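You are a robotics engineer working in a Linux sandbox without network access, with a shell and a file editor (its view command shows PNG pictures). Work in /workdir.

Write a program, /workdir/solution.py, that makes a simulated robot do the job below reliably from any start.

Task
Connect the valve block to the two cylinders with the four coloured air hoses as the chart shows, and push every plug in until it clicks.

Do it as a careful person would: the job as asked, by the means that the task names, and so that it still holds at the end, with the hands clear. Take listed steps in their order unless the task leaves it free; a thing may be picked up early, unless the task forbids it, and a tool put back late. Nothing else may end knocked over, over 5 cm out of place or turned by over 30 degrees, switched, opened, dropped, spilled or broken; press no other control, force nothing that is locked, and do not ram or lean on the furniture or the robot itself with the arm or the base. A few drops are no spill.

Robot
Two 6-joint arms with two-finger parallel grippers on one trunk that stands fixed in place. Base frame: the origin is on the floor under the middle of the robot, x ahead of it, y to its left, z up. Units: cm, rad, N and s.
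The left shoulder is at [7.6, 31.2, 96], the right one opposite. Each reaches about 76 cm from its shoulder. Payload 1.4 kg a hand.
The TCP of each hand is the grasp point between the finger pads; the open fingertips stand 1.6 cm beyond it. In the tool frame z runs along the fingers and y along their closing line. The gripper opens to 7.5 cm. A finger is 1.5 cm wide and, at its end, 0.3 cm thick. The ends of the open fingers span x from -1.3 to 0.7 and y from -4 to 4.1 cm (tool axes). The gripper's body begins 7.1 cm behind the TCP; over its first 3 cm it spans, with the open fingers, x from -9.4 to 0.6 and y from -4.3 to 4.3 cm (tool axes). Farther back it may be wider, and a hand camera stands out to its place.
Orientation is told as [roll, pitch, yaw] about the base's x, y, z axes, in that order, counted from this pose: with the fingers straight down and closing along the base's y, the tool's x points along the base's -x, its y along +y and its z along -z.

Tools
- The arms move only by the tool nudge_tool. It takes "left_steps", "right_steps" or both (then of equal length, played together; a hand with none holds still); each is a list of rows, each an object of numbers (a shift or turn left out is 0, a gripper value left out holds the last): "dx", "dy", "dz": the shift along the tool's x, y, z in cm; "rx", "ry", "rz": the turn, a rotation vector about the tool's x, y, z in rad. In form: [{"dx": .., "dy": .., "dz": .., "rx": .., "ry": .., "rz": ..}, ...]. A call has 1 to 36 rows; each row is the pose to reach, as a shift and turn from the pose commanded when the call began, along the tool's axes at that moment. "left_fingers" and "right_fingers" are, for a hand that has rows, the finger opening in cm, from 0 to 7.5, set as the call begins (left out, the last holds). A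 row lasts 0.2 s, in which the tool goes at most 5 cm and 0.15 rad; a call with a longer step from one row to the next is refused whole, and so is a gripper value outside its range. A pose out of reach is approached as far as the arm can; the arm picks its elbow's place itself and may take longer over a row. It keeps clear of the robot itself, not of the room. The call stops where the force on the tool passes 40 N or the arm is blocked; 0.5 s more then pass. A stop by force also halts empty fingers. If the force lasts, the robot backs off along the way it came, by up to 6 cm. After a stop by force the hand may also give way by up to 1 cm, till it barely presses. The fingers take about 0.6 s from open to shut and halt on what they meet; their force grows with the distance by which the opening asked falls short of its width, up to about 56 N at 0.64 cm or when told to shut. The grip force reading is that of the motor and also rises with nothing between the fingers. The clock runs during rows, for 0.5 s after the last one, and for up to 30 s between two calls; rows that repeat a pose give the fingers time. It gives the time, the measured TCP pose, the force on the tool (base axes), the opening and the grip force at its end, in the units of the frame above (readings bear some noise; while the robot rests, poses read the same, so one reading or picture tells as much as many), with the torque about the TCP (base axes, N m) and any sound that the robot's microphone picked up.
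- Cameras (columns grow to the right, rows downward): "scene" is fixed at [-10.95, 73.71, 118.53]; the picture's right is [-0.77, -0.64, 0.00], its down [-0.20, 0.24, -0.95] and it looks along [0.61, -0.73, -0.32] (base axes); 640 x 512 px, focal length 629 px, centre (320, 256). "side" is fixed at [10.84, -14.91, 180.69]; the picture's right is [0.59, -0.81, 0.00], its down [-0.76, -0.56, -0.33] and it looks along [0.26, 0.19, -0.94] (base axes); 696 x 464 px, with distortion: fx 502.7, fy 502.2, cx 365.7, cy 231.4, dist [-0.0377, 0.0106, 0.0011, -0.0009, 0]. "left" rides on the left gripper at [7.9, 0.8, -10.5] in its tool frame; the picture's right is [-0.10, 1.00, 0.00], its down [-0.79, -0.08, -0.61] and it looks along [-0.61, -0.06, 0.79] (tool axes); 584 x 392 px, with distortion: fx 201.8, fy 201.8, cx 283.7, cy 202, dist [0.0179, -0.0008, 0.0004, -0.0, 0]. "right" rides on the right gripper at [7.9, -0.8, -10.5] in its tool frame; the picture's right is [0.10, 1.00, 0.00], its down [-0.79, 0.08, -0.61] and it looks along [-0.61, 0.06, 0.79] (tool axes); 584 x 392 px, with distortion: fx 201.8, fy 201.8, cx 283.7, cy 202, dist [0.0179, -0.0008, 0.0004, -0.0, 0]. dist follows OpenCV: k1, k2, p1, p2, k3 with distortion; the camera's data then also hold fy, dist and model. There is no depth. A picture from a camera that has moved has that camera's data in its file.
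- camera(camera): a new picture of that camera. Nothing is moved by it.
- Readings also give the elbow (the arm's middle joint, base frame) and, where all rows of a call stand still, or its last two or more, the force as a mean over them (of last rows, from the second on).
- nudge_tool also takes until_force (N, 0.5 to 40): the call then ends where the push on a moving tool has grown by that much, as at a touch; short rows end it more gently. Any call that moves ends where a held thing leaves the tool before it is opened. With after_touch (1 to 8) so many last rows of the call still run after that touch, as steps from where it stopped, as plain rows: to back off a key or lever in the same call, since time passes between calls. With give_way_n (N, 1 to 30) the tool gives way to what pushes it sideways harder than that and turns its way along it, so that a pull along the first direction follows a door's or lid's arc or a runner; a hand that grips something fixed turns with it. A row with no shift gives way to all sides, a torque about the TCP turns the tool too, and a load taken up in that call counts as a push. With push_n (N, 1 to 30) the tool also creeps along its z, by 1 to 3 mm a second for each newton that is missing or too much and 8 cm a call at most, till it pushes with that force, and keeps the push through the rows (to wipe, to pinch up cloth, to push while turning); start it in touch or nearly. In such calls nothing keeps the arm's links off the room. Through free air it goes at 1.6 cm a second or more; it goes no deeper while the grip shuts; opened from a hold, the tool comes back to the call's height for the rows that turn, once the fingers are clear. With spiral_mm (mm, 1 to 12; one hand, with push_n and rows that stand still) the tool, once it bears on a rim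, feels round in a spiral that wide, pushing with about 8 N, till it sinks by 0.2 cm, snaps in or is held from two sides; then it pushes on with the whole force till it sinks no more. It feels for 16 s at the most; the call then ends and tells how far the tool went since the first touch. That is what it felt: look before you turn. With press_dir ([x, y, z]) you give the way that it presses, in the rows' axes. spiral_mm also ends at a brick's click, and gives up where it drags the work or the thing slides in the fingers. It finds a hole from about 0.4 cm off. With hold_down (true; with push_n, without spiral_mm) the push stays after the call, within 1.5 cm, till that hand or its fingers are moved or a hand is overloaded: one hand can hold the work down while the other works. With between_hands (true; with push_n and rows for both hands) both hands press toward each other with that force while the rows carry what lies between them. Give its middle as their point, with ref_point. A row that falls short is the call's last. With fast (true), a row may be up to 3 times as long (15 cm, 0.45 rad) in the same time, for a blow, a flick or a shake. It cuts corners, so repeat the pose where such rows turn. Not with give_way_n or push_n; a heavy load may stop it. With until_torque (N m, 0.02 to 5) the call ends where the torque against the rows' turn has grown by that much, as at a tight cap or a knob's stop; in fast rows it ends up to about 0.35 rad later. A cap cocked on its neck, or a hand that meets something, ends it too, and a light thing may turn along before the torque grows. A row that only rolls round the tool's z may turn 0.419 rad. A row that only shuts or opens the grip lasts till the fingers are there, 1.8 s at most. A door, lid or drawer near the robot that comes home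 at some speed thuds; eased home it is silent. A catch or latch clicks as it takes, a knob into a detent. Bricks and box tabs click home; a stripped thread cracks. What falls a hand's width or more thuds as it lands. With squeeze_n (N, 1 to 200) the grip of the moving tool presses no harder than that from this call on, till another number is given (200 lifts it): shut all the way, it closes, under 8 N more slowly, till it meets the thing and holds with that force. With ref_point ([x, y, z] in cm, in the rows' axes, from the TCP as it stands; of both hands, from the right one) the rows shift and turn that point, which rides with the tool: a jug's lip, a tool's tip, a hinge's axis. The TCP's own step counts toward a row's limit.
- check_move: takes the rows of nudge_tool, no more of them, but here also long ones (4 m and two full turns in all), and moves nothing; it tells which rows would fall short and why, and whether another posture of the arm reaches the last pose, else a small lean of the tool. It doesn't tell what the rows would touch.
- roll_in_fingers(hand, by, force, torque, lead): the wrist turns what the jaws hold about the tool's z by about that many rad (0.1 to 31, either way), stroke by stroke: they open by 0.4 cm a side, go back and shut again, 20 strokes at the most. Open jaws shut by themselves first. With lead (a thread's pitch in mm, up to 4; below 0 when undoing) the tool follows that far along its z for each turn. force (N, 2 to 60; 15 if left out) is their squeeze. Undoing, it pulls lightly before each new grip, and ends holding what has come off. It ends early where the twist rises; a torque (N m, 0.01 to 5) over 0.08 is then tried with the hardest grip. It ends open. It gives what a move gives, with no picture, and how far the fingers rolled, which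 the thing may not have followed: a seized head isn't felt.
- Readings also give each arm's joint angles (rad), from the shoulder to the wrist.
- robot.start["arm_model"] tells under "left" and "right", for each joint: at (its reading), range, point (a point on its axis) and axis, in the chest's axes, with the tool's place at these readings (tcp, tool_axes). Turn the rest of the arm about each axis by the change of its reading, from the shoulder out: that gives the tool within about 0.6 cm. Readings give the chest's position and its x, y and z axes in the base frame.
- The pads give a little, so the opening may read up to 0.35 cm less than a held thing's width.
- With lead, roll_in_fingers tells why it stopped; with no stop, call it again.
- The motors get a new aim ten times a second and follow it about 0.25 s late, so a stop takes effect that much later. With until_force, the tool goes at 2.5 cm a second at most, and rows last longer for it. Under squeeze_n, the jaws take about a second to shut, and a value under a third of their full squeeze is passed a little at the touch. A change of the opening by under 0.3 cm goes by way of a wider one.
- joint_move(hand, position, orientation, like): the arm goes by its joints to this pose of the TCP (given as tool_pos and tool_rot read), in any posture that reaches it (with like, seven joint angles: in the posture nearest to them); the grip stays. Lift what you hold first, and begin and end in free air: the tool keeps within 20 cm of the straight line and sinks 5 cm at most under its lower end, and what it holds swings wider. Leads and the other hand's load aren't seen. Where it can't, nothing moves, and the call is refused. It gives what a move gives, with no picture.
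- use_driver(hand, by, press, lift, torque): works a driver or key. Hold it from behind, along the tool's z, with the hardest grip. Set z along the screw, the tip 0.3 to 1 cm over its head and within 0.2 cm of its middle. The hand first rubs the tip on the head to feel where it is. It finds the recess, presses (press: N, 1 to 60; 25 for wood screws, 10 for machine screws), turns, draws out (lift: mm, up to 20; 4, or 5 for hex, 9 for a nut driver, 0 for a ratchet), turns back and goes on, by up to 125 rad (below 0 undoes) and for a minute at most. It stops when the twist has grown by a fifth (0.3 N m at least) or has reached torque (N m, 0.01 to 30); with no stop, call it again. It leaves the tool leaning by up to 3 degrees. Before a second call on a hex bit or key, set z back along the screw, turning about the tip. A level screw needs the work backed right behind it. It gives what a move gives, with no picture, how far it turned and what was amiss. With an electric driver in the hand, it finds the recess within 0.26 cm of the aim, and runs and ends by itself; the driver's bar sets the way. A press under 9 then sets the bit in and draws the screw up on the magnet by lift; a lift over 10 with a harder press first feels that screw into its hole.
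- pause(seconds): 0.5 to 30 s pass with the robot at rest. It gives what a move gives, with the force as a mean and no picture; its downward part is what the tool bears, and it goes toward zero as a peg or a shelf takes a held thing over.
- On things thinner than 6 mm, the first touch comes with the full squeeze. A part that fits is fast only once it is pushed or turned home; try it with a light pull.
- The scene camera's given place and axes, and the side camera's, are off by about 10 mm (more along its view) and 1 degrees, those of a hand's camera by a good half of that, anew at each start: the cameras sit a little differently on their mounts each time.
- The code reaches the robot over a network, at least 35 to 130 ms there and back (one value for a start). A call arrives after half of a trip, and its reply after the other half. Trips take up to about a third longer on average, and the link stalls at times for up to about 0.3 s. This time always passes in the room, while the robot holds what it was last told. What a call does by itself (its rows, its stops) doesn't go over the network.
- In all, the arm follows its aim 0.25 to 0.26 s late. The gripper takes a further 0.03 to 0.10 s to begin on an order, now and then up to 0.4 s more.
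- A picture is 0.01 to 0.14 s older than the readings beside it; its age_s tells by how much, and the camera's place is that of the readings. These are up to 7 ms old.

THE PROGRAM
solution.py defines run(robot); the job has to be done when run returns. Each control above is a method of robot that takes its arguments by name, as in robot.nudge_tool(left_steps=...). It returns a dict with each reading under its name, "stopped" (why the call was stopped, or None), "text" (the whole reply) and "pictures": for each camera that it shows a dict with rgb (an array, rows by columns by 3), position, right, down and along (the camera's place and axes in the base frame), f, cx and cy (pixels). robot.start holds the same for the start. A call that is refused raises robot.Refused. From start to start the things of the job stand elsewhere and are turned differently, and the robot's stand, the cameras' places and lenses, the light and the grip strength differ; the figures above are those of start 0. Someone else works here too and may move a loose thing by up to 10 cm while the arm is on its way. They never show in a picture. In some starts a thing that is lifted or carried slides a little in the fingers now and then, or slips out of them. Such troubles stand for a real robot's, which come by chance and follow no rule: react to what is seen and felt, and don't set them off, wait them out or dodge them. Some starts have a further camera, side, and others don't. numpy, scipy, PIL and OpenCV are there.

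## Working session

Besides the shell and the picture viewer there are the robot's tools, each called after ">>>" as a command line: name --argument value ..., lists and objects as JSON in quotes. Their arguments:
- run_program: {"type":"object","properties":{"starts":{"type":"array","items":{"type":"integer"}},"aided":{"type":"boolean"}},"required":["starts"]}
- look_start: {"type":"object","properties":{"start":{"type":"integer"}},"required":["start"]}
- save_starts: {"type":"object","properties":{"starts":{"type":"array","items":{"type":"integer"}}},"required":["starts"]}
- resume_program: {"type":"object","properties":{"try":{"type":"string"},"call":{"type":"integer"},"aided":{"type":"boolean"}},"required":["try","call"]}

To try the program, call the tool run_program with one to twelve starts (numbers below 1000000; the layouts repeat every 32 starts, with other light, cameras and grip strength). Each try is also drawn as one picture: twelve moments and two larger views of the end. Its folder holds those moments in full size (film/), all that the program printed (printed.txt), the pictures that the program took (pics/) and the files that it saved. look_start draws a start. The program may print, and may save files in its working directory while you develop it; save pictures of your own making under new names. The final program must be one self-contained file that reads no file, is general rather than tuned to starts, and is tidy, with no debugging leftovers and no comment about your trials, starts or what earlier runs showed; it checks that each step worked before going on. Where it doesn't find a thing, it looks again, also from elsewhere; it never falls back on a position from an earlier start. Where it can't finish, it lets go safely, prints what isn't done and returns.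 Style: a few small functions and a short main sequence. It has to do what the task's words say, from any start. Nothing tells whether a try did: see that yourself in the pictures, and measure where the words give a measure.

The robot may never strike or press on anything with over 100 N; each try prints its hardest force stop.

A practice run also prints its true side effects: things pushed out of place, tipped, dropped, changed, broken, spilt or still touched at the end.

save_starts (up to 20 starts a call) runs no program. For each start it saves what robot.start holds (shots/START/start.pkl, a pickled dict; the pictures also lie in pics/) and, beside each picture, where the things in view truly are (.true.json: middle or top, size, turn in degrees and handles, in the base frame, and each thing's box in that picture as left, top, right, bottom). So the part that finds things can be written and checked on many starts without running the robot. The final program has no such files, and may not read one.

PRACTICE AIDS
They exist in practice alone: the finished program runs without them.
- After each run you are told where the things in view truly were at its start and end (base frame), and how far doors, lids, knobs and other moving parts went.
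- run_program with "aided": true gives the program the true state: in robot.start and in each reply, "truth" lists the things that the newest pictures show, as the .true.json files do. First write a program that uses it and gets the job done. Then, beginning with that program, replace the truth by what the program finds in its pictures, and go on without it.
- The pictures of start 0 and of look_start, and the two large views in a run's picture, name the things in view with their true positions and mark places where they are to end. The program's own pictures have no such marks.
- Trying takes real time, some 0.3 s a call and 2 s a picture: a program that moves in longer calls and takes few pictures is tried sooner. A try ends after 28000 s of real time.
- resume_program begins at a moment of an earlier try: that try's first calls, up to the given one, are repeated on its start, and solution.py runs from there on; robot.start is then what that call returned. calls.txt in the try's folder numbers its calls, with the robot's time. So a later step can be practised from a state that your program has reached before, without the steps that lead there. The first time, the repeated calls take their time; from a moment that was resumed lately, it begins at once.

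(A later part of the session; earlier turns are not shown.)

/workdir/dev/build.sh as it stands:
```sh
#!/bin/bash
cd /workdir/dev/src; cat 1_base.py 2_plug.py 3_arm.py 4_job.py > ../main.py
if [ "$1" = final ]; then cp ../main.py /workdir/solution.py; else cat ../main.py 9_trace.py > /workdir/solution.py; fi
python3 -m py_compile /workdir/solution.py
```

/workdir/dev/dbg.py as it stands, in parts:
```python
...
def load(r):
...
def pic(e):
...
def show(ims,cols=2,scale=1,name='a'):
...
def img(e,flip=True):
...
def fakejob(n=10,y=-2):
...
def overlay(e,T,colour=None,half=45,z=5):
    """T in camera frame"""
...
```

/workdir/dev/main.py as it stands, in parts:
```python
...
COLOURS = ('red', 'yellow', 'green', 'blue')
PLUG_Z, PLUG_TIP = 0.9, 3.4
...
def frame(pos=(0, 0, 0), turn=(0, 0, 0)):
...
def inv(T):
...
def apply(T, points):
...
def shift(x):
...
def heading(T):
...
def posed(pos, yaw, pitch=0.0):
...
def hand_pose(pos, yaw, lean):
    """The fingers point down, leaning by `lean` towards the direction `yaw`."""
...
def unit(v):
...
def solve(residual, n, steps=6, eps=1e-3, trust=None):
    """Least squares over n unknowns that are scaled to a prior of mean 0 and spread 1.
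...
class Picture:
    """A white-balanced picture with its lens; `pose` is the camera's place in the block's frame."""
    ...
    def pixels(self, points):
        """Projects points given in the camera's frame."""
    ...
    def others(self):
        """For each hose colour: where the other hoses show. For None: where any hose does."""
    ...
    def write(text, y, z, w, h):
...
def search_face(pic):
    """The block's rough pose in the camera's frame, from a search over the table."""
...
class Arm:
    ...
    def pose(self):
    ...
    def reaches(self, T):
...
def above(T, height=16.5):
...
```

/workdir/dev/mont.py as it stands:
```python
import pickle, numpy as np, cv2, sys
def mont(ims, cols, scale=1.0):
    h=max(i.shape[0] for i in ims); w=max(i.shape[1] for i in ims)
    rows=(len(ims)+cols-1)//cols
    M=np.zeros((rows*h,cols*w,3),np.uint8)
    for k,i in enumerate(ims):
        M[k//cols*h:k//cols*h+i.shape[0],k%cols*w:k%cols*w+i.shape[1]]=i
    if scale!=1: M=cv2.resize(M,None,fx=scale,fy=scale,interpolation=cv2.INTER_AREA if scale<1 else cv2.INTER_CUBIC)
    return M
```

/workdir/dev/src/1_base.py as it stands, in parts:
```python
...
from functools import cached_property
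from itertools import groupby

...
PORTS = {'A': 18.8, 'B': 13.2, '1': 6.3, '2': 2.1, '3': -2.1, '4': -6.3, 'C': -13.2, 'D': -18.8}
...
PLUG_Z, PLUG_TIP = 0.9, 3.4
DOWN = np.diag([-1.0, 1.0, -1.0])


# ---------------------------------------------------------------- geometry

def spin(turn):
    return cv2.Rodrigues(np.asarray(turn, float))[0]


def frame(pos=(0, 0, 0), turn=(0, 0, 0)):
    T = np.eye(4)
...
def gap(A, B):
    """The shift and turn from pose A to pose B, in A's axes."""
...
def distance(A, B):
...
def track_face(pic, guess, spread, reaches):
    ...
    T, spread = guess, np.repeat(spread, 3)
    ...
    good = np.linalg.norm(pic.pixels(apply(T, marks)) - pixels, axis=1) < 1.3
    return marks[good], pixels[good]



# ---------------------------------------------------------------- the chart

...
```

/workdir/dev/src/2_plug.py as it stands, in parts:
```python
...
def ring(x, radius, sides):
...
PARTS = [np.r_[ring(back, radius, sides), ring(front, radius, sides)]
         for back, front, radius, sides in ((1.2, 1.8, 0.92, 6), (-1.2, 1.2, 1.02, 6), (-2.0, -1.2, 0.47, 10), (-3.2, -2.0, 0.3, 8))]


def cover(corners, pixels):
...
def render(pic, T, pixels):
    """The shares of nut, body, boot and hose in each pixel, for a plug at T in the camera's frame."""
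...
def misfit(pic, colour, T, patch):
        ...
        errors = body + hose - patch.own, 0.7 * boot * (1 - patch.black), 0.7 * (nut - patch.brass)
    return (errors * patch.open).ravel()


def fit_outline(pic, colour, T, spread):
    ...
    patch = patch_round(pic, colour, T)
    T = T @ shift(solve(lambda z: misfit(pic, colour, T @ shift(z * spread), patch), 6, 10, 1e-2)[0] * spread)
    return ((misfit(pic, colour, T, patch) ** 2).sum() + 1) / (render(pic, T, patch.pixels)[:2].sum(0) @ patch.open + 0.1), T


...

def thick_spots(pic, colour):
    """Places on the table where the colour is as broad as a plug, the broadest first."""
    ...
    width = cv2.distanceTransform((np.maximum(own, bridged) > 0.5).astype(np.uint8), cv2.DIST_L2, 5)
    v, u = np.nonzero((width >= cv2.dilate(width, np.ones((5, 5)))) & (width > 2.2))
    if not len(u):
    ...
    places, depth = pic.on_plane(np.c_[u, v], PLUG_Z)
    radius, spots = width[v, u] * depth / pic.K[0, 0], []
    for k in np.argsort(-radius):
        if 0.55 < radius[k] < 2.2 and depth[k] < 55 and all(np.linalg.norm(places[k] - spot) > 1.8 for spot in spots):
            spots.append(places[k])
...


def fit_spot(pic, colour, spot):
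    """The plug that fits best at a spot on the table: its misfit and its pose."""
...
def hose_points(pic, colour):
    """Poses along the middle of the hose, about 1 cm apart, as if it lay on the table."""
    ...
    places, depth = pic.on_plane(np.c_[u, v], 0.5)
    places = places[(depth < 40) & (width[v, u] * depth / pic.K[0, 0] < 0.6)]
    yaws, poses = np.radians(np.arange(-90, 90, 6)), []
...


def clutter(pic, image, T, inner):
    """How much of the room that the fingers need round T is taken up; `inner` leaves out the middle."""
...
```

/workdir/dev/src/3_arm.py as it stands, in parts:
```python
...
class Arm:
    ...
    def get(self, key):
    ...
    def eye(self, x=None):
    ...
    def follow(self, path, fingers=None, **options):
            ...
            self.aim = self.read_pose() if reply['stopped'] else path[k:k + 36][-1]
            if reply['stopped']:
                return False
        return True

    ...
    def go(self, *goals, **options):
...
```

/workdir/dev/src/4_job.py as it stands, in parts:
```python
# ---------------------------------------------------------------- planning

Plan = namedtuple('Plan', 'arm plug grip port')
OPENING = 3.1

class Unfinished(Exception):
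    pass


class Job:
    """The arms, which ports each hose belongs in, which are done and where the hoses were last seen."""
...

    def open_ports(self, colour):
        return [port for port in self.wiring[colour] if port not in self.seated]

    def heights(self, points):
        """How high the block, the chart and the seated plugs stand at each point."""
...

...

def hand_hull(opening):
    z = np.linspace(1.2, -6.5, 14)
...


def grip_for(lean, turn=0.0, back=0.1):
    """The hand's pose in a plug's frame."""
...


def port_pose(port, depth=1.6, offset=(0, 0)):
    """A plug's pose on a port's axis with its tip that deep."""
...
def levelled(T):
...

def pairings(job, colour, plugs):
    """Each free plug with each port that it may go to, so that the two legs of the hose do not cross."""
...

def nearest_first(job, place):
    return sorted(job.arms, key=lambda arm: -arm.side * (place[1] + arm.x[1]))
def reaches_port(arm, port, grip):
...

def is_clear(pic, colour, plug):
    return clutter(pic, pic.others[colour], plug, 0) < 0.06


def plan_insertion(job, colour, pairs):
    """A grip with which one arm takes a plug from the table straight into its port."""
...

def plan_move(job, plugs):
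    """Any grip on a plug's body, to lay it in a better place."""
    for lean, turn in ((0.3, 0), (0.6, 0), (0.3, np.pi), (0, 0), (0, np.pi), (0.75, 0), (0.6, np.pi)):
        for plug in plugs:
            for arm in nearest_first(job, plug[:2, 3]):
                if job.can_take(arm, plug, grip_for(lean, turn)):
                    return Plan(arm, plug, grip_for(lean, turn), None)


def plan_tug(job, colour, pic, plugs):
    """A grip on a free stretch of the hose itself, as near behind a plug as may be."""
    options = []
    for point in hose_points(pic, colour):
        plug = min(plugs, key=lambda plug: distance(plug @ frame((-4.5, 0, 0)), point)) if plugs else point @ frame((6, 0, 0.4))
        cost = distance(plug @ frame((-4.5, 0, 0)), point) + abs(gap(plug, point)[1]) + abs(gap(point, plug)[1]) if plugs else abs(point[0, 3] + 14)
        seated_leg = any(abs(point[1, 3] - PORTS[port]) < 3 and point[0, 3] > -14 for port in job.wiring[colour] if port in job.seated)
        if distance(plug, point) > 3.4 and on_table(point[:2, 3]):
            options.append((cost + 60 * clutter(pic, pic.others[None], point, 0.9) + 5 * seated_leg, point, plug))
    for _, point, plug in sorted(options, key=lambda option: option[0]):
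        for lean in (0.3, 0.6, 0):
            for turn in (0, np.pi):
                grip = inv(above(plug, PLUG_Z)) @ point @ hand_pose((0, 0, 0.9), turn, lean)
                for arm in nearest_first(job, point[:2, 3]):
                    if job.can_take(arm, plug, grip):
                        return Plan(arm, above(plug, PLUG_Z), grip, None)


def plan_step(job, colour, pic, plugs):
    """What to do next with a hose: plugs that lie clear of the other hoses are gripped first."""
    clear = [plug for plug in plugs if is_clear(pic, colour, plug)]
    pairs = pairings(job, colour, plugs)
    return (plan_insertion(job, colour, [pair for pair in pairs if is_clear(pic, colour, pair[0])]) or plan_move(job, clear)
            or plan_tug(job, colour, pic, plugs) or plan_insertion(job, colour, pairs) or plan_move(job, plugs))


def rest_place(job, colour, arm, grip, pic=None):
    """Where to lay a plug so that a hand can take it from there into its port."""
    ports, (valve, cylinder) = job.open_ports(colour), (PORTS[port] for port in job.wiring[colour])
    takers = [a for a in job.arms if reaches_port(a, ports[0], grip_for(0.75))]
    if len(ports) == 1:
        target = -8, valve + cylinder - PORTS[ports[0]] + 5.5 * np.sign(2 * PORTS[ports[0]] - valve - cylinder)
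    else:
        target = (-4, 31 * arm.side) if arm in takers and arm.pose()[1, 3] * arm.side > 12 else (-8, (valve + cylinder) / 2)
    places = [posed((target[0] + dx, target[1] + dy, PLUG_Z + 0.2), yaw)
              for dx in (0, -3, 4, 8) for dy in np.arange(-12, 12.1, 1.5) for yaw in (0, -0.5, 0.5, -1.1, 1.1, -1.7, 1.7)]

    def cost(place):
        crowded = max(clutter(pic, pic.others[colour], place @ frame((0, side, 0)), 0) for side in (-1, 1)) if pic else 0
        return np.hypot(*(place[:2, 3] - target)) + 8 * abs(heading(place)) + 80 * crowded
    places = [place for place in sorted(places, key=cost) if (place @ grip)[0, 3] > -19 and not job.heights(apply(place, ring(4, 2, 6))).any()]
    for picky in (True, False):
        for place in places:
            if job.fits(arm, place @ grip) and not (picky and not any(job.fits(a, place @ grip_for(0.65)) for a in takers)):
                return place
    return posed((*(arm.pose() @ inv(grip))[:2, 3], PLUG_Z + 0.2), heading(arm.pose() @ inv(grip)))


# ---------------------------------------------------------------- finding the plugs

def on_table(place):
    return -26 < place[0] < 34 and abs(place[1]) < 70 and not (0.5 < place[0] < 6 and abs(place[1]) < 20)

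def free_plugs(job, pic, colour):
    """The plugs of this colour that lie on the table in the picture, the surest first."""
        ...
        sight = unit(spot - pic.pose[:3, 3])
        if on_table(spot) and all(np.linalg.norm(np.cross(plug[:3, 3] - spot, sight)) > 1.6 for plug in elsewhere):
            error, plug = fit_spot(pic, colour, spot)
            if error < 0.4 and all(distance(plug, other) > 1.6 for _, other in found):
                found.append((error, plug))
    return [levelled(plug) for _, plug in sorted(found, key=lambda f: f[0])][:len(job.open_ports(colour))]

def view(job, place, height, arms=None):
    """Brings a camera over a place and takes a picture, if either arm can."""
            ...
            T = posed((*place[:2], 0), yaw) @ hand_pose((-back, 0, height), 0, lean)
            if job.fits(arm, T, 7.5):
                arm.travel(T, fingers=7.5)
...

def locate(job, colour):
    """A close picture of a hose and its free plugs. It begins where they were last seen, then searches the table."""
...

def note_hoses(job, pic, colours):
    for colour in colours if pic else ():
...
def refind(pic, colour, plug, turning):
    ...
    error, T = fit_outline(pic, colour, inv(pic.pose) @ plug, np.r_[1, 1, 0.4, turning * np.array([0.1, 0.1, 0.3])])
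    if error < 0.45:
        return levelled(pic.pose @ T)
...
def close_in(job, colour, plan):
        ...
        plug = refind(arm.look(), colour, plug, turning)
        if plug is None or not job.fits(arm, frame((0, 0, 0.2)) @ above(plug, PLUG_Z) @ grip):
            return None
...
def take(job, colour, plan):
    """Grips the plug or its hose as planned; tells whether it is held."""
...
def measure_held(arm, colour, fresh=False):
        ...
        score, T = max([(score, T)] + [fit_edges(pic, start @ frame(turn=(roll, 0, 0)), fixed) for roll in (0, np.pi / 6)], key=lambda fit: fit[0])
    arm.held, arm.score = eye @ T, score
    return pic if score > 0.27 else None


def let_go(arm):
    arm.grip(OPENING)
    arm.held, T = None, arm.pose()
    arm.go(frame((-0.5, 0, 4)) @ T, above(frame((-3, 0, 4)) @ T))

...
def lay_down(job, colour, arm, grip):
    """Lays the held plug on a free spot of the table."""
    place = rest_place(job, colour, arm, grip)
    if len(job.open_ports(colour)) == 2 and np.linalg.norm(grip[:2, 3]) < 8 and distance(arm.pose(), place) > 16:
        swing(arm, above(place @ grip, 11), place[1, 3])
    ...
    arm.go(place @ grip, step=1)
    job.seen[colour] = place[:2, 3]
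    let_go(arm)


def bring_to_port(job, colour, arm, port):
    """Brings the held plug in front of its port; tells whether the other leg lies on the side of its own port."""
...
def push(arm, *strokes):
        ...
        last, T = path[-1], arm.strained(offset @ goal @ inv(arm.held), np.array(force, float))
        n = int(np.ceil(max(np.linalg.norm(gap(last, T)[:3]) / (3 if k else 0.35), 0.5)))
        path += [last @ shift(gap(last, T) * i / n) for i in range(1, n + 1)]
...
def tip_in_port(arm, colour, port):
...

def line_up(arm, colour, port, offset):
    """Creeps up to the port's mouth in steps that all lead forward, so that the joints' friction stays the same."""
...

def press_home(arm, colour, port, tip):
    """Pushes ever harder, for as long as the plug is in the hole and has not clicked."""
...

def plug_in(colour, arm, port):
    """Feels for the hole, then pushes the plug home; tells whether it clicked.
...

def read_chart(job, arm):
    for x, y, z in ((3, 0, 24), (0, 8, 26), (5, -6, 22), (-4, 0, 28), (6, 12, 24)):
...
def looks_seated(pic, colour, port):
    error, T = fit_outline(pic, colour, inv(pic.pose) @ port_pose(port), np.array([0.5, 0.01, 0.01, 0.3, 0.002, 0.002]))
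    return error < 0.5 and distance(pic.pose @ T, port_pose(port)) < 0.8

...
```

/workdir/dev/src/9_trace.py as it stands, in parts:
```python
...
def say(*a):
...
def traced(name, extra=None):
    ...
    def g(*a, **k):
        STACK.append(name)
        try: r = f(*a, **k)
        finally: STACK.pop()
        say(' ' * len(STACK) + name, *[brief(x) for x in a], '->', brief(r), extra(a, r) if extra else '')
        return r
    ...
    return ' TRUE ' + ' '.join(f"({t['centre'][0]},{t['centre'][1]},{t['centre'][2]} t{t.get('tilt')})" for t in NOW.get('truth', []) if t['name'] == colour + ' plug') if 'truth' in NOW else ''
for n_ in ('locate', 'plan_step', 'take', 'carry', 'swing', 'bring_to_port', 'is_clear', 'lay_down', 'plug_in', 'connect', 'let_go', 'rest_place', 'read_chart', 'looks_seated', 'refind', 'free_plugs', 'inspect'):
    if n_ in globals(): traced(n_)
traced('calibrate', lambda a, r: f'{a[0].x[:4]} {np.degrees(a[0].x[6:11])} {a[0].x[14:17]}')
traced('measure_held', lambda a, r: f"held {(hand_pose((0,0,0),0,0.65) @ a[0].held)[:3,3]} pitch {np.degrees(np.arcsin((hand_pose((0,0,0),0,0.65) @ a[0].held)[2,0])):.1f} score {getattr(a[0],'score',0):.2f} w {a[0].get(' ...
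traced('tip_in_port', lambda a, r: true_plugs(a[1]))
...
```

```bash
cd /workdir/dev; cat > q.py <<'E'
from dbg import *
# rough block position from the start pictures (scene camera), for test planning only
out=[]
for n in range(32):
    s=pickle.load(open(f'/workdir/shots/{n}/start.pkl','rb'))
    p=Picture(s['pictures']['scene'])
    try:
        T=p.read@search_face(p); out.append(f"{n}:({T[0,3]:.0f},{T[1,3]:.0f},{np.degrees(heading(T)):.0f})")
    except Exception as e: out.append(f'{n}:?')
print(' '.join(out))
E
timeout 500 python3 q.py; grep -h calibrate ../runs/02[01]*/trace.txt | cut -c1-75
```

```text
0:(52,-6,-5) 1:(47,-3,-0) 2:(41,-0,-10) 3:(43,6,-15) 4:(49,2,0) 5:(51,5,-0) 6:(47,10,-0) 7:(49,-2,-0) 8:(53,-16,0) 9:(48,-4,-0) 10:(53,5,-0) 11:(50,5,-0) 12:(48,-0,-0) 13:(52,-18,-0) 14:(48,-4,0) 15:(48,-4,0) 16:(50,-12,-0) 17:(52,-15,-0) 18:(47,-3,0) 19:(51,17,-0) 20:(54,3,0) 21:(51,-9,0) 22:(47,4,0) 23:(49,-5,-0) 24:(50,0,-0) 25:(51,1,-0) 26:(52,-9,0) 27:(52,11,0) 28:(50,-6,0) 29:(48,-1,-0) 30:(47,-1,0) 31:(47,0,-0)
 15    20 calibrate left -> None [49.3  -1.26  0.01 -0.06] [-0.92  0.36 -2.
 34    47 calibrate right -> None [48.3  -2.51 -0.01 -0.1 ] [-1.14  0.55 -1
 15    20 calibrate left -> None [46.69 -1.85  0.    0.18] [-1.14  0.72  2.
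 34    48 calibrate right -> None [47.88 -2.96 -0.01 -0.12] [-1.15  0.91 -0
 15    19 calibrate left -> None [47.12 -1.69  0.01  0.1 ] [-0.94  0.93  1.
 34    45 calibrate right -> None [48.69 -2.31 -0.01 -0.13] [-1.04  0.56 -2
 15    19 calibrate left -> None [46.91  1.8  -0.02 -0.02] [-0.88  0.69  0.
 34    44 calibrate right -> None [47.25  2.32 -0.01  0.04] [-1.17  0.84  1
 15    20 calibrate left -> None [47.53 -2.53 -0.01  0.03] [-0.95  0.75 -0.
 34    46 calibrate right -> None [47.7  -1.5   0.   -0.05] [-0.91  0.55 -0
 15    20 calibrate left -> None [46.21 -7.64 -0.01  0.25] [-0.72  0.44  2.
 34    48 calibrate right -> None [46.42 -6.58  0.   -0.09] [-0.84  0.83  1
```

```bash
cd /workdir/dev; cat > q.py <<'E'
from dbg import *
def depth(points,boxes):
    x,y,z=points.T
    return [np.min([x-x0,x1-x,half-abs(y-m),top-z],axis=0).max() for x0,x1,m,half,top in boxes]
boxes=[(-0.3, 6.5, 0, 21.4, 8.4),(-3.1,0,-18.8,1.0,5.4),(-6,0,-18.8,0.3,4.8),(-14,-6,-18.8,0.3,4.6)]
for plug in (posed((-3.6,-15.2,.9),-.37),posed((-3.5,-15.8,.9),-.4),posed((-4.5,-14.8,.9),-.35),posed((-3.4,-12.9,.9),-.14)):
  print()
  for lean in (.58,.65,.75):
    print(lean,*[np.round(depth(apply(plug@frame((0,side,0))@grip_for(lean,0,back),hand_hull(3.1)),boxes),1) for back in (.1,.4) for side in (0,.3)])
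for x in (.5,0,-.3,-.6):
    held=inv(hand_pose((0,0,0),0,.65))@frame((x,0,-.6))
    print(x,np.round(depth(apply(port_pose('D')@inv(held),hand_hull(1.9)),boxes[:1]),2))
E
python3 q.py
```

```text
0.58 [-0.  -0.1 -0.8 -1. ] [-0.  -0.2 -0.8 -1.1] [-0.1 -0.3 -0.8 -1.1] [-0.  -0.2 -0.9 -1.2]
0.65 [-0.3 -0.4 -0.9 -1.1] [-0.2 -0.3 -0.9 -1.2] [-0.6 -0.5 -0.9 -1.1] [-0.5 -0.5 -1.  -1.3]
0.75 [-1.  -0.6 -1.  -1.1] [-0.9 -0.6 -1.1 -1.2] [-1.3 -0.8 -1.  -1.2] [-1.2 -0.8 -1.2 -1.3]

0.58 [-0.   0.  -0.2 -0.7] [-0.   0.  -0.4 -0.9] [-0.  -0.2 -0.3 -0.7] [-0.  -0.2 -0.6 -0.8]
0.65 [-0.2 -0.2 -0.3 -0.7] [-0.2 -0.2 -0.5 -0.8] [-0.4 -0.3 -0.4 -0.7] [-0.3 -0.3 -0.7 -0.9]
0.75 [-0.9 -0.4 -0.4 -0.7] [-0.7 -0.4 -0.7 -1. ] [-1.1 -0.7 -0.5 -0.8] [-1.  -0.6 -0.8 -1. ]

0.58 [-0.8 -0.8 -1.  -1.1] [-0.7 -0.8 -1.2 -1.3] [-1.1 -1.  -1.1 -1.1] [-1.  -1.  -1.3 -1.4]
0.65 [-1.3 -1.1 -1.1 -1.2] [-1.2 -1.1 -1.3 -1.4] [-1.5 -1.3 -1.2 -1.2] [-1.4 -1.2 -1.4 -1.5]
0.75 [-1.8 -1.3 -1.2 -1.3] [-1.8 -1.3 -1.5 -1.5] [-1.8 -1.6 -1.3 -1.3] [-1.8 -1.6 -1.6 -1.6]

0.58 [-0.2 -1.7 -2.3 -2.4] [-0.2 -2.  -2.6 -2.4] [-0.5 -1.8 -2.3 -2.4] [-0.5 -2.  -2.6 -2.4]
0.65 [-0.7 -1.8 -2.3 -2.1] [-0.7 -2.  -2.6 -2.2] [-1.  -1.8 -2.4 -2.1] [-1.  -2.  -2.6 -2.2]
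0.75 [-1.5 -2.  -2.4 -2. ] [-1.5 -2.  -2.6 -2.3] [-1.8 -2.1 -2.4 -2. ] [-1.8 -2.2 -2.6 -2.3]
0.5 [-0.51]
0 [-0.04]
-0.3 [0.22]
-0.6 [0.52]
```

```bash
cd /workdir/dev; grep "is_clear.*green" ../runs/021_start3/trace.txt | awk 'NR%2' | head -8 | cut -c1-100; cat > q.py <<'E'
from dbg import *
L=load((21,3))
j=fakejob(3,-6.6); j.seated=list('123ABD4'); a=j.arms[1]; a.x=L[144]['x']
for plug in (posed((-4.5,-14.8,.73),-.35),posed((-3.8,-15.2,.56),-.38)):
  for lean in (.65,.75):
    g=grip_for(lean); T=above(plug,PLUG_Z)@g; P=apply(T,hand_hull(3.1))
    print(lean,(P[:,2]-j.heights(P)).min(),a.reaches(T),reaches_port(a,'C',g))
show([img(L[k]) for k in (144,146)],2,1.2)
E
python3 q.py
```

```text
382   589   is_clear pic135/1 green <14.1 35.3 0.69 y-10 p-1> -> True 
382   589   is_clear pic135/1 green <14.8 41.6 0.71 y-11 p-1> -> True 
413   642   is_clear pic144/10 green <-4.5 -14.8 0.73 y-20 p1> -> False 
424   660   is_clear pic146/9 green <-3.8 -15.2 0.56 y-22 p0> -> False 
435   678   is_clear pic148/8 green <-3.4 -15.1 0.63 y-21 p1> -> False 
446   697   is_clear pic150/8 green <-3.6 -15.5 0.68 y-21 p1> -> False 
457   715   is_clear pic152/9 green <-3.9 -15.1 0.70 y-22 p1> -> False 
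468   733   is_clear pic154/9 green <-3.5 -15.1 0.72 y-19 p0> -> False 
0.65 0.2210689577259055 True True
0.75 0.24482622533508125 True True
0.65 -1.8465922781935564 True True
0.75 0.24482622533508125 True True
```

View /workdir/dev/out/a.png

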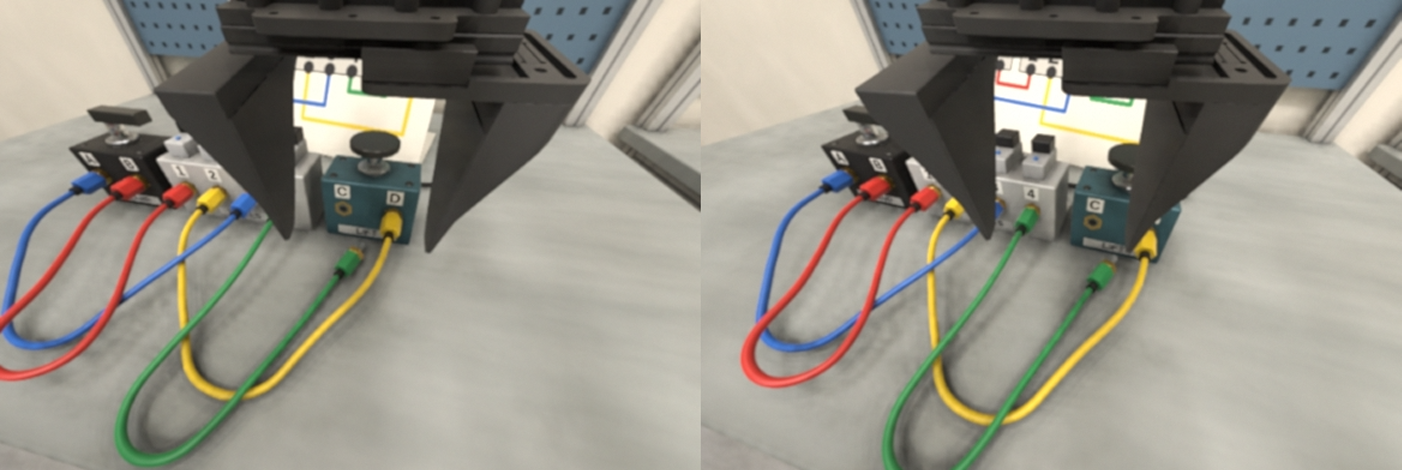

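```bash
cd /workdir/dev/src; python3 - <<'E'
import re
p='2_plug.py'; s=open(p).read()
s=s.replace('''(-3.2, -2.0, 0.3, 8))]
''','''(-3.2, -2.0, 0.3, 8))]
SWOLLEN = np.diag([1.2, 1.45, 1.45, 1])
''')
s=s.replace('''    return (errors * patch.open).ravel()
''','''    return errors * patch.open
''')
s=s.replace('''    T = T @ shift(solve(lambda z: misfit(pic, colour, T @ shift(z * spread), patch), 6, 10, 1e-2)[0] * spread)
    return ((misfit(pic, colour, T, patch) ** 2).sum() + 1) / (render(pic, T, patch.pixels)[:2].sum(0) @ patch.open + 0.1), T
''','''    T = T @ shift(solve(lambda z: misfit(pic, colour, T @ shift(z * spread), patch).ravel(), 6, 10, 1e-2)[0] * spread)
    unexplained = (misfit(pic, colour, T, patch) ** 2).sum(0) @ render(pic, T @ SWOLLEN, patch.pixels).sum(0)
    return (unexplained + 1) / (render(pic, T, patch.pixels)[:2].sum(0) @ patch.open + 0.1), T
''')
s=s.replace('''(width >= cv2.dilate(width, np.ones((5, 5)))) & (width > 2.2))''','''(width > cv2.dilate(width, np.ones((3, 3))) - 0.6) & (width > 2.2))''')
s=s.replace('''np.linalg.norm(places[k] - spot) > 1.8''','''np.linalg.norm(places[k] - spot) > 1.5''')
s+='''def is_clear(pic, plug):
    """Whether no hose and no other plug lies where the fingers would come down."""
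    outline = pic.pixels(apply(inv(pic.pose) @ plug @ SWOLLEN, np.concatenate(PARTS[:2])))
    return clutter(pic, cv2.fillConvexPoly(pic.others[None].copy(), cv2.convexHull(outline.astype(np.int32)), 0), plug, 1.3) < 0.08


'''
open(p,'w').write(s)
p='4_job.py'; s=open(p).read()
s=s.replace('''def is_clear(pic, colour, plug):
    return clutter(pic, pic.others[colour], plug, 0) < 0.06


''','')
open(p,'w').write(s)
E
tail -22 2_plug.py | head -14; cd ..; ./build.sh; cat > ev.py <<'E'
from dbg import *
import time
rows=[]
for run in [(21,3),(21,23),(21,16),(21,22)]:
    L=load(run); n=0
    for k,e in enumerate(L):
        if e['stack'][-1:]!=['locate'] or (k>125 and k%8): continue
        p=pic(e); x=e['x']
        for colour in COLOURS:
            tr=[np.array(t['centre'])-(x[0],x[1],74) for t in e['truth'] if t['name']==colour+' plug']
            for s in thick_spots(p,colour):
                if not on_table(s): continue
                err,T=fit_spot(p,colour,s)
                d=[np.linalg.norm((T[:3,3]-t)[:2]) if t[2]<2.5 else 9 for t in tr]
                seated=any(t[2]>3 and np.linalg.norm(np.cross(t-s,unit(s-p.pose[:3,3])))<2.5 for t in tr)
                rows.append((run[1],k,colour,err,min(d+[9]),seated,T,np.linalg.norm(s-p.pose[:3,3])))
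pickle.dump(rows,open('out/ev.pkl','wb'))
E
time python3 ev.py
```

```text
    yaws, poses = np.radians(np.arange(-90, 90, 6)), []
    lines = np.linspace(-1.6, 1.6, 9)[:, None] * np.c_[np.cos(yaws), np.sin(yaws), 0 * yaws][:, None]
    for place in places[np.unique(places.round(), axis=0, return_index=True)[1]]:
        along = pic.sample(apply(inv(pic.pose), place + lines), np.minimum(width, 3) / 3).mean(1)
        if along.max() > 0.45:
            poses.append(posed(place, yaws[along.argmax()]))
    return poses


def clutter(pic, image, T, inner):
    """How much of the room that the fingers need round T is taken up; `inner` leaves out the middle."""
    x, y = np.meshgrid(np.linspace(-1.6, 1.2, 8), [s * v for s in (-1, 1) for v in np.linspace(inner, 2.2, 8)])
    flat = apply(posed(T[:3, 3], heading(T)), np.stack([x, y, 0 * x], -1)) * (1, 1, 0)
    return max(pic.sample(apply(inv(pic.pose), flat + (0, 0, z)), image).mean() for z in (0.5, 1.5))
real	2m40.289s
user	2m39.730s
sys	0m0.300s
```

```bash
cd /workdir/dev; tail -14 src/2_plug.py | cat -A | cut -c1-60 | tail -12; cat > q.py <<'E'
from dbg import *
rows=pickle.load(open('out/ev.pkl','rb'))
good=[r for r in rows if r[4]<2.0]; bad=[r for r in rows if r[4]>=2.0 and not r[5]]; seat=[r for r in rows if r[4]>=2 and r[5]]
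bins=[0,.1,.15,.2,.25,.3,.35,.4,.5,.6,.8,9]
print(bins)
for n,g in (('good',good),('bad',bad),('seated',seat)): print(n,np.histogram([r[3] for r in g],bins)[0])
for r in sorted(bad,key=lambda r:r[3])[:16]: print(r[:3],'%.2f d%.1f'%r[3:5],r[6][:3,3],'%.0f range %.0f'%(np.degrees(heading(r[6])),r[7]))
print()
for r in rows:
    if r[0]==3 and r[1] in (36,54) and r[2]=='blue': print(r[:3],'%.2f d%.1f'%r[3:5],r[6][:3,3],'%.0f'%np.degrees(heading(r[6])))
E
python3 q.py
```

```text
    """How much of the room that the fingers need round T is
    x, y = np.meshgrid(np.linspace(-1.6, 1.2, 8), [s * v for
    flat = apply(posed(T[:3, 3], heading(T)), np.stack([x, y
    return max(pic.sample(apply(inv(pic.pose), flat + (0, 0,
$
$
def is_clear(pic, plug):$
    """Whether no hose and no other plug lies where the fing
    outline = pic.pixels(apply(inv(pic.pose) @ plug @ SWOLLE
    return clutter(pic, cv2.fillConvexPoly(pic.others[None].
$
$
[0, 0.1, 0.15, 0.2, 0.25, 0.3, 0.35, 0.4, 0.5, 0.6, 0.8, 9]
good [107  17  20  11  10   1   8   7   3   3   0]
bad [ 44  41  65  30  32  52 137 259  72  75   8]
seated [15 17 16 53 12 12  5  9  3  3  0]
(3, 84, 'blue') 0.03 d2.4 [ -4.54 -28.83   1.12] 2 range 38
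(3, 69, 'green') 0.03 d2.1 [14.97 41.88  0.62] -12 range 39
(3, 17, 'green') 0.04 d2.2 [14.98 41.69  0.63] -13 range 31
(23, 20, 'green') 0.04 d2.1 [-1.5  41.96  0.57] -25 range 54
(3, 91, 'green') 0.04 d2.3 [14.12 35.48  0.81] -12 range 37
(3, 69, 'green') 0.04 d2.2 [14.21 35.53  0.65] -11 range 37
(3, 88, 'red') 0.04 d2.7 [ 19.33 -35.83   0.91] -17 range 48
(3, 26, 'yellow') 0.04 d2.2 [ -7.71 -10.33   0.78] -39 range 25
(3, 17, 'yellow') 0.04 d2.4 [ 7.25 23.68  0.72] -24 range 25
(3, 17, 'green') 0.05 d2.4 [14.19 35.38  0.66] -12 range 29
(3, 17, 'yellow') 0.05 d2.3 [10.23 29.21  0.63] -24 range 26
(22, 64, 'red') 0.05 d2.3 [-3.83 13.71  0.65] 13 range 26
(3, 91, 'green') 0.05 d2.1 [14.97 41.89  0.67] -12 range 40
(3, 50, 'green') 0.05 d2.2 [14.95 41.86  0.68] -12 range 40
(22, 47, 'blue') 0.05 d2.4 [-6.84  9.48  0.75] 35 range 25
(3, 50, 'green') 0.05 d2.3 [14.14 35.53  0.69] -11 range 37

(3, 36, 'blue') 0.42 d1.6 [ -3.3  -32.74   0.11] -81
(3, 36, 'blue') 0.12 d2.2 [ -4.84 -30.24   0.84] 32
(3, 36, 'blue') 0.68 d6.5 [ -8.82 -32.52   0.44] -177
(3, 36, 'blue') 0.73 d4.7 [ -7.09 -32.05   0.26] -177
(3, 54, 'blue') 0.21 d2.1 [ -4.83 -30.26   0.86] 31
(3, 54, 'blue') 0.22 d2.0 [ -3.7  -32.59   0.63] -9
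(3, 54, 'blue') 0.50 d9.0 [18.57  8.73  0.78] -142
(3, 54, 'blue') 0.64 d4.4 [ -6.75 -32.11   0.82] -147
(3, 54, 'blue') 0.62 d6.4 [ -8.83 -32.27   0.53] -162
```

```bash
cd /workdir/dev; cat > q.py <<'E'
from dbg import *
rows=pickle.load(open('out/ev.pkl','rb'))
good=[r for r in rows if r[4]<3.5]; bad=[r for r in rows if r[4]>=3.5 and not r[5]]
bins=[0,.1,.15,.2,.25,.3,.35,.4,.5,.6,.8,9]
print(bins)
for n,g in (('good',good),('bad',bad)): print(n,np.histogram([r[3] for r in g],bins)[0])
Ls={s:load((21,s)) for s in (3,16,22,23)}
ims=[]
sel=[r for r in sorted(bad,key=lambda r:r[3]) if r[3]<0.36]
sel=sel[::max(1,len(sel)//18)][:18]
for r in sel:
    e=Ls[r[0]][r[1]]; o=overlay(e,inv(e['pose'])@r[6],half=30,z=4)[0].copy()
    cv2.putText(o,'%s %.2f r%.0f'%(r[2],r[3],r[7]),(3,18),0,.55,(0,0,0),2); ims.append(o)
show(ims,6)
E
python3 q.py
```

```text
[0, 0.1, 0.15, 0.2, 0.25, 0.3, 0.35, 0.4, 0.5, 0.6, 0.8, 9]
good [149  50  82  37  29  15  19  20   9   7   0]
bad [  2   8   3   4  13  38 126 246  66  71   8]
```

View /workdir/dev/out/a.png

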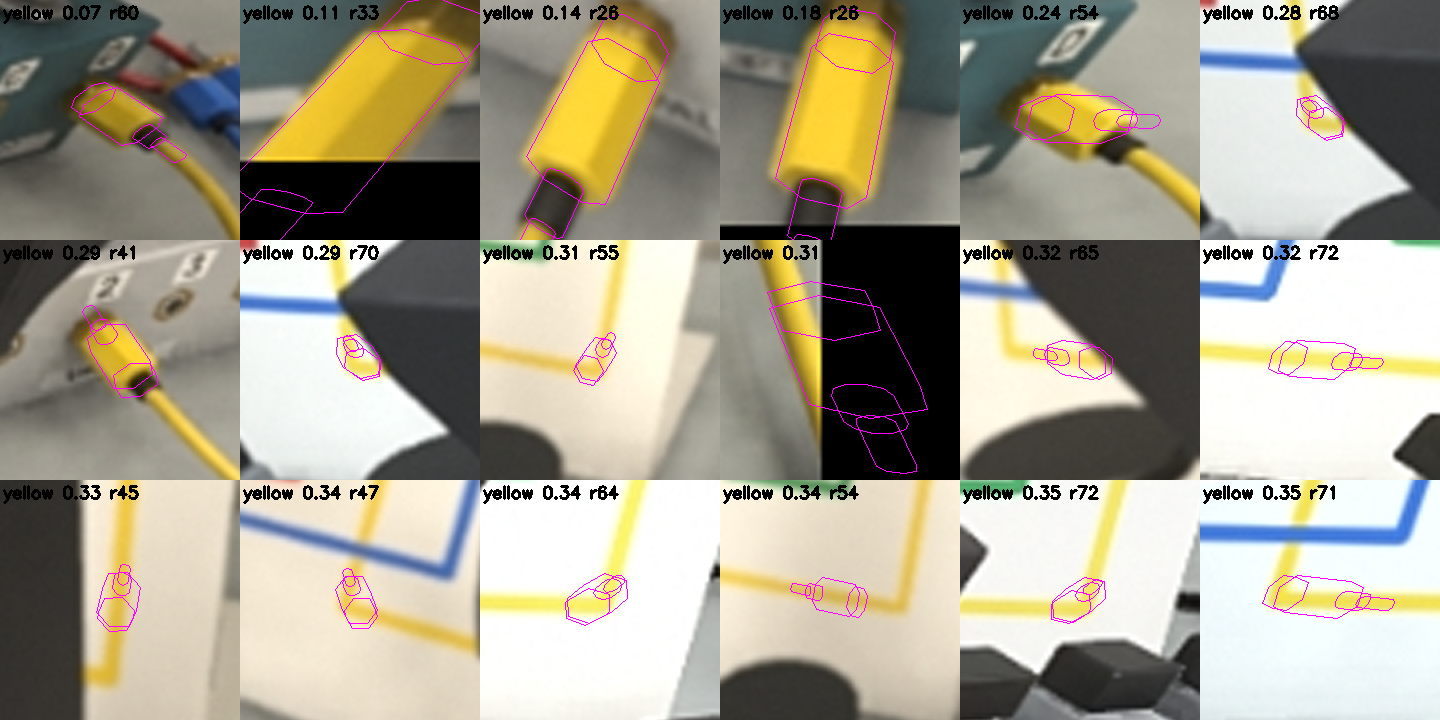

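```bash
cd /workdir/dev/src; python3 - <<'E'
p='4_job.py'; s=open(p).read()
def sub(a,b,new):
    """replace from the start of a up to the start of b"""
    global s
    i=s.index(a); j=s.index(b,i+1); s=s[:i]+new+s[j:]
def rep(a,b):
    global s
    assert a in s, a
    s=s.replace(a,b)
rep('''class Unfinished(Exception):
    pass


''','')
sub('    def heights(','def hand_hull','''    def overlap(self, points):
        """How deep the points lie in the table, the block, the chart or a seated plug."""
        boxes = [(-0.3, 6.5, 0, 21.4, 8.4), (0.3, 6.5, 0, 19.5, 13), (16, 45, 0, 26, 8), (20, 45, 0, 26, 29), (-99, 99, 0, 99, -0.2)]
        boxes += [box for port in self.seated for box in ((-3.1, 0, PORTS[port], 1.0, 5.4), (-6, 0, PORTS[port], 0.5, 4.8))]
        x, y, z = points.T
        return max(np.min([x - x0, x1 - x, half - abs(y - middle), top - z], axis=0).max() for x0, x1, middle, half, top in boxes)

    def fits(self, arm, T, slack=0.0, opening=OPENING):
        """Whether the arm reaches this pose and its hand can come down to it without touching anything."""
        return self.overlap(apply(T, hand_hull(opening))) < slack and arm.reaches(T)

    def can_take(self, arm, plug, grip, slack=0.0):
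        """Whether the hand fits there, and has not just failed there twice."""
        T = above(plug, PLUG_Z) @ grip
        return sum(np.linalg.norm(gap(T, tried) * [1, 1, 1, 4, 4, 4]) < 1.2 for tried in self.failed) < 2 and self.fits(arm, T, slack)


''')
sub('def grip_for','def port_pose','''def grip_for(lean, turn=0.0, back=0.1, aside=0.0):
    """The hand's pose in a plug's frame."""
    return frame(turn=(0, 0, turn)) @ hand_pose((-back - 0.6 * lean, aside, 0.7), 0, lean)


''')
sub('def pairings','def nearest_first','''def next_plug(job, colour, plugs):
    """The plug that belongs in the hose's next port, so that its two legs will not cross."""
    ports = job.open_ports(colour)
    if len(plugs) < 2:
        return plugs
    ahead = plugs[0][:3, 0] + plugs[1][:3, 0]
    left_first = sorted(plugs, key=lambda plug: ahead[1] * plug[0, 3] - ahead[0] * plug[1, 3])
    return [left_first[PORTS[ports[0]] < PORTS[ports[1]]]]


''')
rep('''    def open_ports(self, colour):
''','''    def open_ports(self, colour):
        """The hose's empty ports, the valve's first."""
''')
sub('def plan_insertion','def plan_move','''def plan_insertion(job, port, plugs):
    """A grip with which one arm takes a plug from the table straight into the port."""
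    grips = [grip_for(lean, 0, back, aside) for aside in (0, 0.3, -0.3) for back in (0.1, 0.4) for lean in (0.65, 0.75, 0.58)]
    for plug, slack, arm, grip in product(plugs, (-0.15, 0.15), nearest_first(job, (0, PORTS[port])), grips):
        if job.can_take(arm, plug, grip, slack) and reaches_port(arm, port, grip):
            return Plan(arm, plug, grip, port)


''')
sub('def plan_move','def plan_tug','''def plan_move(job, plugs):
    """Any grip on a plug's body, to lay it in a better place."""
    stances = (0.3, 0), (0.6, 0), (0.3, np.pi), (0, 0), (0, np.pi), (0.75, 0), (0.6, np.pi)
    for (lean, turn), plug in product(stances, plugs):
        for arm in nearest_first(job, plug[:2, 3]):
            if job.can_take(arm, plug, grip_for(lean, turn)):
                return Plan(arm, plug, grip_for(lean, turn), None)


''')
sub('def plan_tug','def rest_place','''def plan_tug(job, colour, pic, plugs):
    """A grip on a free stretch of the hose itself, as near behind a plug as may be."""
    options = []
    for point in hose_points(pic, colour):
        if plugs:
            plug = min(plugs, key=lambda plug: distance(plug @ frame((-4.5, 0, 0)), point))
            cost = distance(plug @ frame((-4.5, 0, 0)), point) + abs(gap(plug, point)[1]) + abs(gap(point, plug)[1])
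        else:
            plug, cost = point @ frame((9, 0, 0.4)), abs(point[0, 3] + 14)
        seated_leg = any(abs(point[1, 3] - PORTS[port]) < 3 and point[0, 3] > -14 for port in job.wiring[colour] if port in job.seated)
        if distance(plug, point) > 3.4:
            options.append((cost + 60 * clutter(pic, pic.others[None], point, 0.9) + 5 * seated_leg, point, above(plug, PLUG_Z)))
    for (_, point, plug), lean, turn in product(sorted(options, key=lambda option: option[0]), (0.3, 0.6, 0), (0, np.pi)):
        grip = inv(plug) @ point @ hand_pose((0, 0, 0.9), turn, lean)
        for arm in nearest_first(job, point[:2, 3]):
            if job.can_take(arm, plug, grip):
                return Plan(arm, plug, grip, None)


def plan_step(job, colour, pic, plugs):
    """What to do next with a hose: plug it in if possible, else lay it down better."""
    ports, wanted = job.open_ports(colour), next_plug(job, colour, plugs)

    def clear(plugs):
        return [plug for plug in plugs if len(ports) == 1 or is_clear(pic, plug)]
    return (plan_insertion(job, ports[0], clear(wanted)) or plan_move(job, clear(plugs)) or plan_tug(job, colour, pic, plugs)
            or plan_insertion(job, ports[0], wanted) or plan_move(job, plugs))


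''')
sub('def rest_place','# -------------------------------------','''def rest_place(job, colour, arm, grip, pic=None):
    """Where to lay a plug so that a hand can take it from there into its port, and the hose does not spring away."""
    ports, ends = job.open_ports(colour), [PORTS[port] for port in job.wiring[colour]]
    takers = [taker for taker in job.arms if reaches_port(taker, ports[0], grip_for(0.75))]
    if len(ports) == 1:
        span = 2 * PORTS[ports[0]] - sum(ends)
        target = -3.2 - 0.2 * abs(span), PORTS[ports[0]] - 0.37 * span
    else:
        target = (-4, 31 * arm.side) if arm in takers else (-8, np.mean(ends))
    places = [posed((target[0] + dx, target[1] + dy, PLUG_Z + 0.2), yaw)
              for dx in (0, -3, 4, 8) for dy in np.arange(-12, 12.1, 1.5) for yaw in (0, -0.5, 0.5, -1.1, 1.1, -1.7, 1.7)]

    def cost(place):
        crowded = max(clutter(pic, pic.others[colour], place @ frame((0, side, 0)), 0) for side in (-1, 1)) if pic else 0
        return np.hypot(*(place[:2, 3] - target)) + 8 * abs(heading(place)) + 30 * crowded
    places = [place for place in sorted(places, key=cost)
              if (place @ grip)[0, 3] > -19 and job.overlap(apply(place, ring(4, 1, 6) * [1, 2, 1])) < 0]
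    for picky, place in product((True, False), places):
        if job.fits(arm, place @ grip) and (not picky or any(job.fits(taker, place @ grip_for(0.65)) for taker in takers)):
            return place
    return posed((*(arm.pose() @ inv(grip))[:2, 3], PLUG_Z + 0.2), heading(arm.pose() @ inv(grip)))


''')
sub('def on_table','def free_plugs','')
rep("if on_table(spot) and all(np.linalg.norm(np.cross","if all(np.linalg.norm(np.cross")
rep("error < 0.4 and all(distance(plug, other) > 1.6 for _, other in found):\n                found.append((error, plug))\n    return [levelled(plug) for _, plug in sorted(found, key=lambda f: f[0])][:len(job.open_ports(colour))]",
"""error < 0.3:
                found.append((error, levelled(plug)))
    plugs = [plug for _, plug in sorted(found, key=lambda f: f[0])]
    return [plug for k, plug in enumerate(plugs) if all(distance(plug, surer) > 1.7 for surer in plugs[:k])][:len(job.open_ports(colour))]""")
rep("job.fits(arm, T, 7.5)","job.fits(arm, T, opening=7.5)")
sub('def locate','def note_hoses','''def study(job, colour):
    """Views the place where a hose was seen from up to three sides: the picture with the most free plugs, and those."""
    place, best = job.seen.pop(colour), (None, [])
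    for offset, height in (((0, 0), 13), ((-4, 3), 15), ((3, -3), 17)):
        pic = view(job, place + offset, height)
        plugs = free_plugs(job, pic, colour) if pic else []
        if len(plugs) > len(best[1]):
            best = pic, plugs
            place = job.seen[colour] = np.mean([plug[:2, 3] for plug in plugs], axis=0)
        if len(plugs) == len(job.open_ports(colour)):
            break
    return best


def locate(job, colour):
    """A close picture of a hose and its free plugs. It begins where they were last seen, then searches the table."""
    last = job.seen.get(colour, np.zeros(2))
    places = sorted(product((-18, -6, 10), (-38, -20, 0, 20, 38)), key=lambda place: np.hypot(*(last - place)))
    hose = []
    for k, place in enumerate([None] + places):
        if place:
            pic = view(job, place, 19)
            note_hoses(job, pic, [colour])
            hose = max(hose, hose_points(pic, colour) if pic else [], key=len)
        if colour in job.seen:
            pic, plugs = study(job, colour)
            if plugs:
                return pic, plugs
        if k >= 6 and len(hose) > 12:
            break
    return view(job, np.median([T[:2, 3] for T in hose], axis=0), 16) if hose else None, []


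''')
rep("if error < 0.45:","if error < 0.4:")
rep("job.fits(arm, frame((0, 0, 0.2)) @ above(plug, PLUG_Z) @ grip)","job.fits(arm, above(plug, PLUG_Z) @ grip, 0.45)")
rep('''    arm.held, arm.score = eye @ T, score
    return pic if score > 0.27 else None
''','''    if score > 0.27:
        arm.held = eye @ T
        return pic
''')
rep('''    arm.grip(OPENING)
    arm.held, T = None, arm.pose()
''','''    arm.held = None
    arm.grip(OPENING)
    T = arm.pose()
''')
rep(" < 8 and distance(arm.pose(), place) > 16:"," < 8:")
rep('''    job.seen[colour] = place[:2, 3]
    let_go(arm)
''','''    job.seen[colour] = place[:2, 3]
''')
rep("np.linalg.norm(gap(last, T)[:3]) / (3 if k else 0.35), 0.5)))","np.linalg.norm(gap(last, T)[:3]) / (3 if k else 0.35), np.linalg.norm(gap(last, T)[3:]) / 0.13, 0.5)))")
sub('def plug_in','def read_chart','''def feel_for_hole(arm, colour, port, dy, dz):
    """Sets the tip on the port and stirs it; tells whether it then sits in the hole, and where it is."""
    stir = [(port_pose(port, 0.4, (dy, 0)), (4, 1.5 * np.sin(a), 1.5 * np.cos(a))) for a in np.arange(10) * 2 * np.pi / 5]
    push(arm, (port_pose(port, 1.0, (dy, dz)), (0, 0, 0)), *stir, *[(port_pose(port, 0.8, (dy, 0)), (f, 0, 0)) for f in (5, 5, 1)])
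    tip = tip_in_port(arm, colour, port)
    return tip is not None and (tip[0] > 0.45 or np.linalg.norm(tip[1:]) < 0.3), tip


def plug_in(job, colour, arm, port):
    """Feels for the hole, then pushes the plug home; tells whether it clicked, or is fast against a pull.

    A tip that meets the rim slides downwards as the wrist gives way, so it is aimed above the hole.
    """
    for dy, dz in ((0, 0.3), (0, 0.5), (0.2, 0.3), (-0.2, 0.3), (0, 0.8), (0, 0), (0.35, 0.5), (-0.35, 0.5)):
        if not line_up(job, colour, arm, port, (dy, dz)):
            break
        entered, tip = feel_for_hole(arm, colour, port, dy, dz)
        if arm.clicked or entered and press_home(arm, colour, port, tip):
            return True
        push(arm, (port_pose(port, -3.6), (0, 0, 0)))
        tip = tip_in_port(arm, colour, port)
        if tip is not None and tip[0] > 1.2:
            push(arm, (port_pose(port), (0, 0, 0)))
            return True
    return False


def deliver(job, colour, plan):
    """Puts the held plug into its port, or else on the table, and lets go of it."""
    arm, _, grip, port = plan
    arm.clicked, job.failed = False, []
    try:
        if port and bring_to_port(job, colour, arm, port) and plug_in(job, colour, arm, port):
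            job.seated.append(port)
        else:
            lay_down(job, colour, arm, grip)
    except Slipped:
        if port and arm.clicked:
            job.seated.append(port)
        else:
            job.seen[colour] = arm.pose()[:2, 3]
    let_go(arm)


def connect(job, colour):
    """Works on one hose until both its plugs are seated."""
    job.failed = []
    for _ in range(10):
        if not job.open_ports(colour):
            return
        pic, plugs = locate(job, colour)
        plan = pic and plan_step(job, colour, pic, plugs)
        if not plan:
            return
        if take(job, colour, plan):
            deliver(job, colour, plan)


''')
sub('def line_up','def press_home','''def line_up(job, colour, arm, port, offset):
    """Creeps up to the port's mouth in steps that all lead forward, so that the joints' friction stays the same.

    It gives up where the plug has slid so far in the fingers that they would meet the block.
    """
    for depth in (-2.8, -2.0, -1.3, -0.8, -0.45):
        arm.go(port_pose(port, depth, offset) @ inv(arm.held), step=0.6)
        if depth in (-2.8, -1.3) and (tip_in_port(arm, colour, port) is None or not job.fits(arm, port_pose(port) @ inv(arm.held), 0.7, 1.9)):
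            return False
    return True


''')
rep("return error < 0.5 and distance","return error < 0.4 and distance")
open(p,'w').write(s)

p='1_base.py'; s=open(p).read()
rep("import groupby","import groupby, product")
rep('''DOWN = np.diag([-1.0, 1.0, -1.0])
''','''DOWN = np.diag([-1.0, 1.0, -1.0])


class Unfinished(Exception):
    """The job cannot go on."""


class Slipped(Exception):
    """What a hand held has left its fingers."""
''')
rep("pixels[good]\n\n\n\n","pixels[good]\n\n\n")
s=s.rstrip('\n')+'\n\n\n'
open(p,'w').write(s)

p='2_plug.py'; s=open(p).read()
rep('''def thick_spots(''','''def on_table(pic, places):
    """Which places lie on the open table, and not under the block or behind the chart as the camera sees it."""
    (x, y, _), eye = places.T, pic.pose[:3, 3]
    behind = (x > 19) & (abs(eye[1] + (y - eye[1]) * (19 - eye[0]) / np.maximum(x - eye[0], 0.1)) < 25)
    return (x > -26) & (x < 34) & (abs(y) < 70) & ~behind & ~((x > 0.5) & (x < 6) & (abs(y) < 20))


def thick_spots(''')
rep("radius, spots = width[v, u] * depth / pic.K[0, 0], []","radius, spots = width[v, u] * depth / pic.K[0, 0] * on_table(pic, places), []")
rep("places = places[(depth < 40) & (","places = places[on_table(pic, places) & (depth < 40) & (")
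open(p,'w').write(s)

p='3_arm.py'; s=open(p).read()
rep('''            if reply['stopped']:
                return False
''','''            if self.held is not None and ('left the tool' in str(reply['stopped']) or self.get('grip_width') < 0.1):
                raise Slipped
            if reply['stopped']:
                return False
''')
s=s.rstrip('\n')+'\n\n\n'
open(p,'w').write(s)
p='9_trace.py'; s=open(p).read()
rep("'lay_down', 'plug_in',","'lay_down', 'plug_in', 'study',")
rep("""        try: r = f(*a, **k)
""","""        try: r = f(*a, **k)
        except Slipped: say('SLIPPED in', name); raise
""")
rep(" score {getattr(a[0],'score',0):.2f} w"," w")
open(p,'w').write(s)
E
cd ..; sed -i 's/if not on_table(s): continue/pass/' ev.py; ./build.sh; (time python3 ev.py) 2>&1 | grep real; python3 q.py
```

```text
real	1m58.854s
[0, 0.1, 0.15, 0.2, 0.25, 0.3, 0.35, 0.4, 0.5, 0.6, 0.8, 9]
good [149  49  81  37  30  16  19  19   9   7   0]
bad [ 4 10  2  4  2  9 15 63 36 71  8]
```

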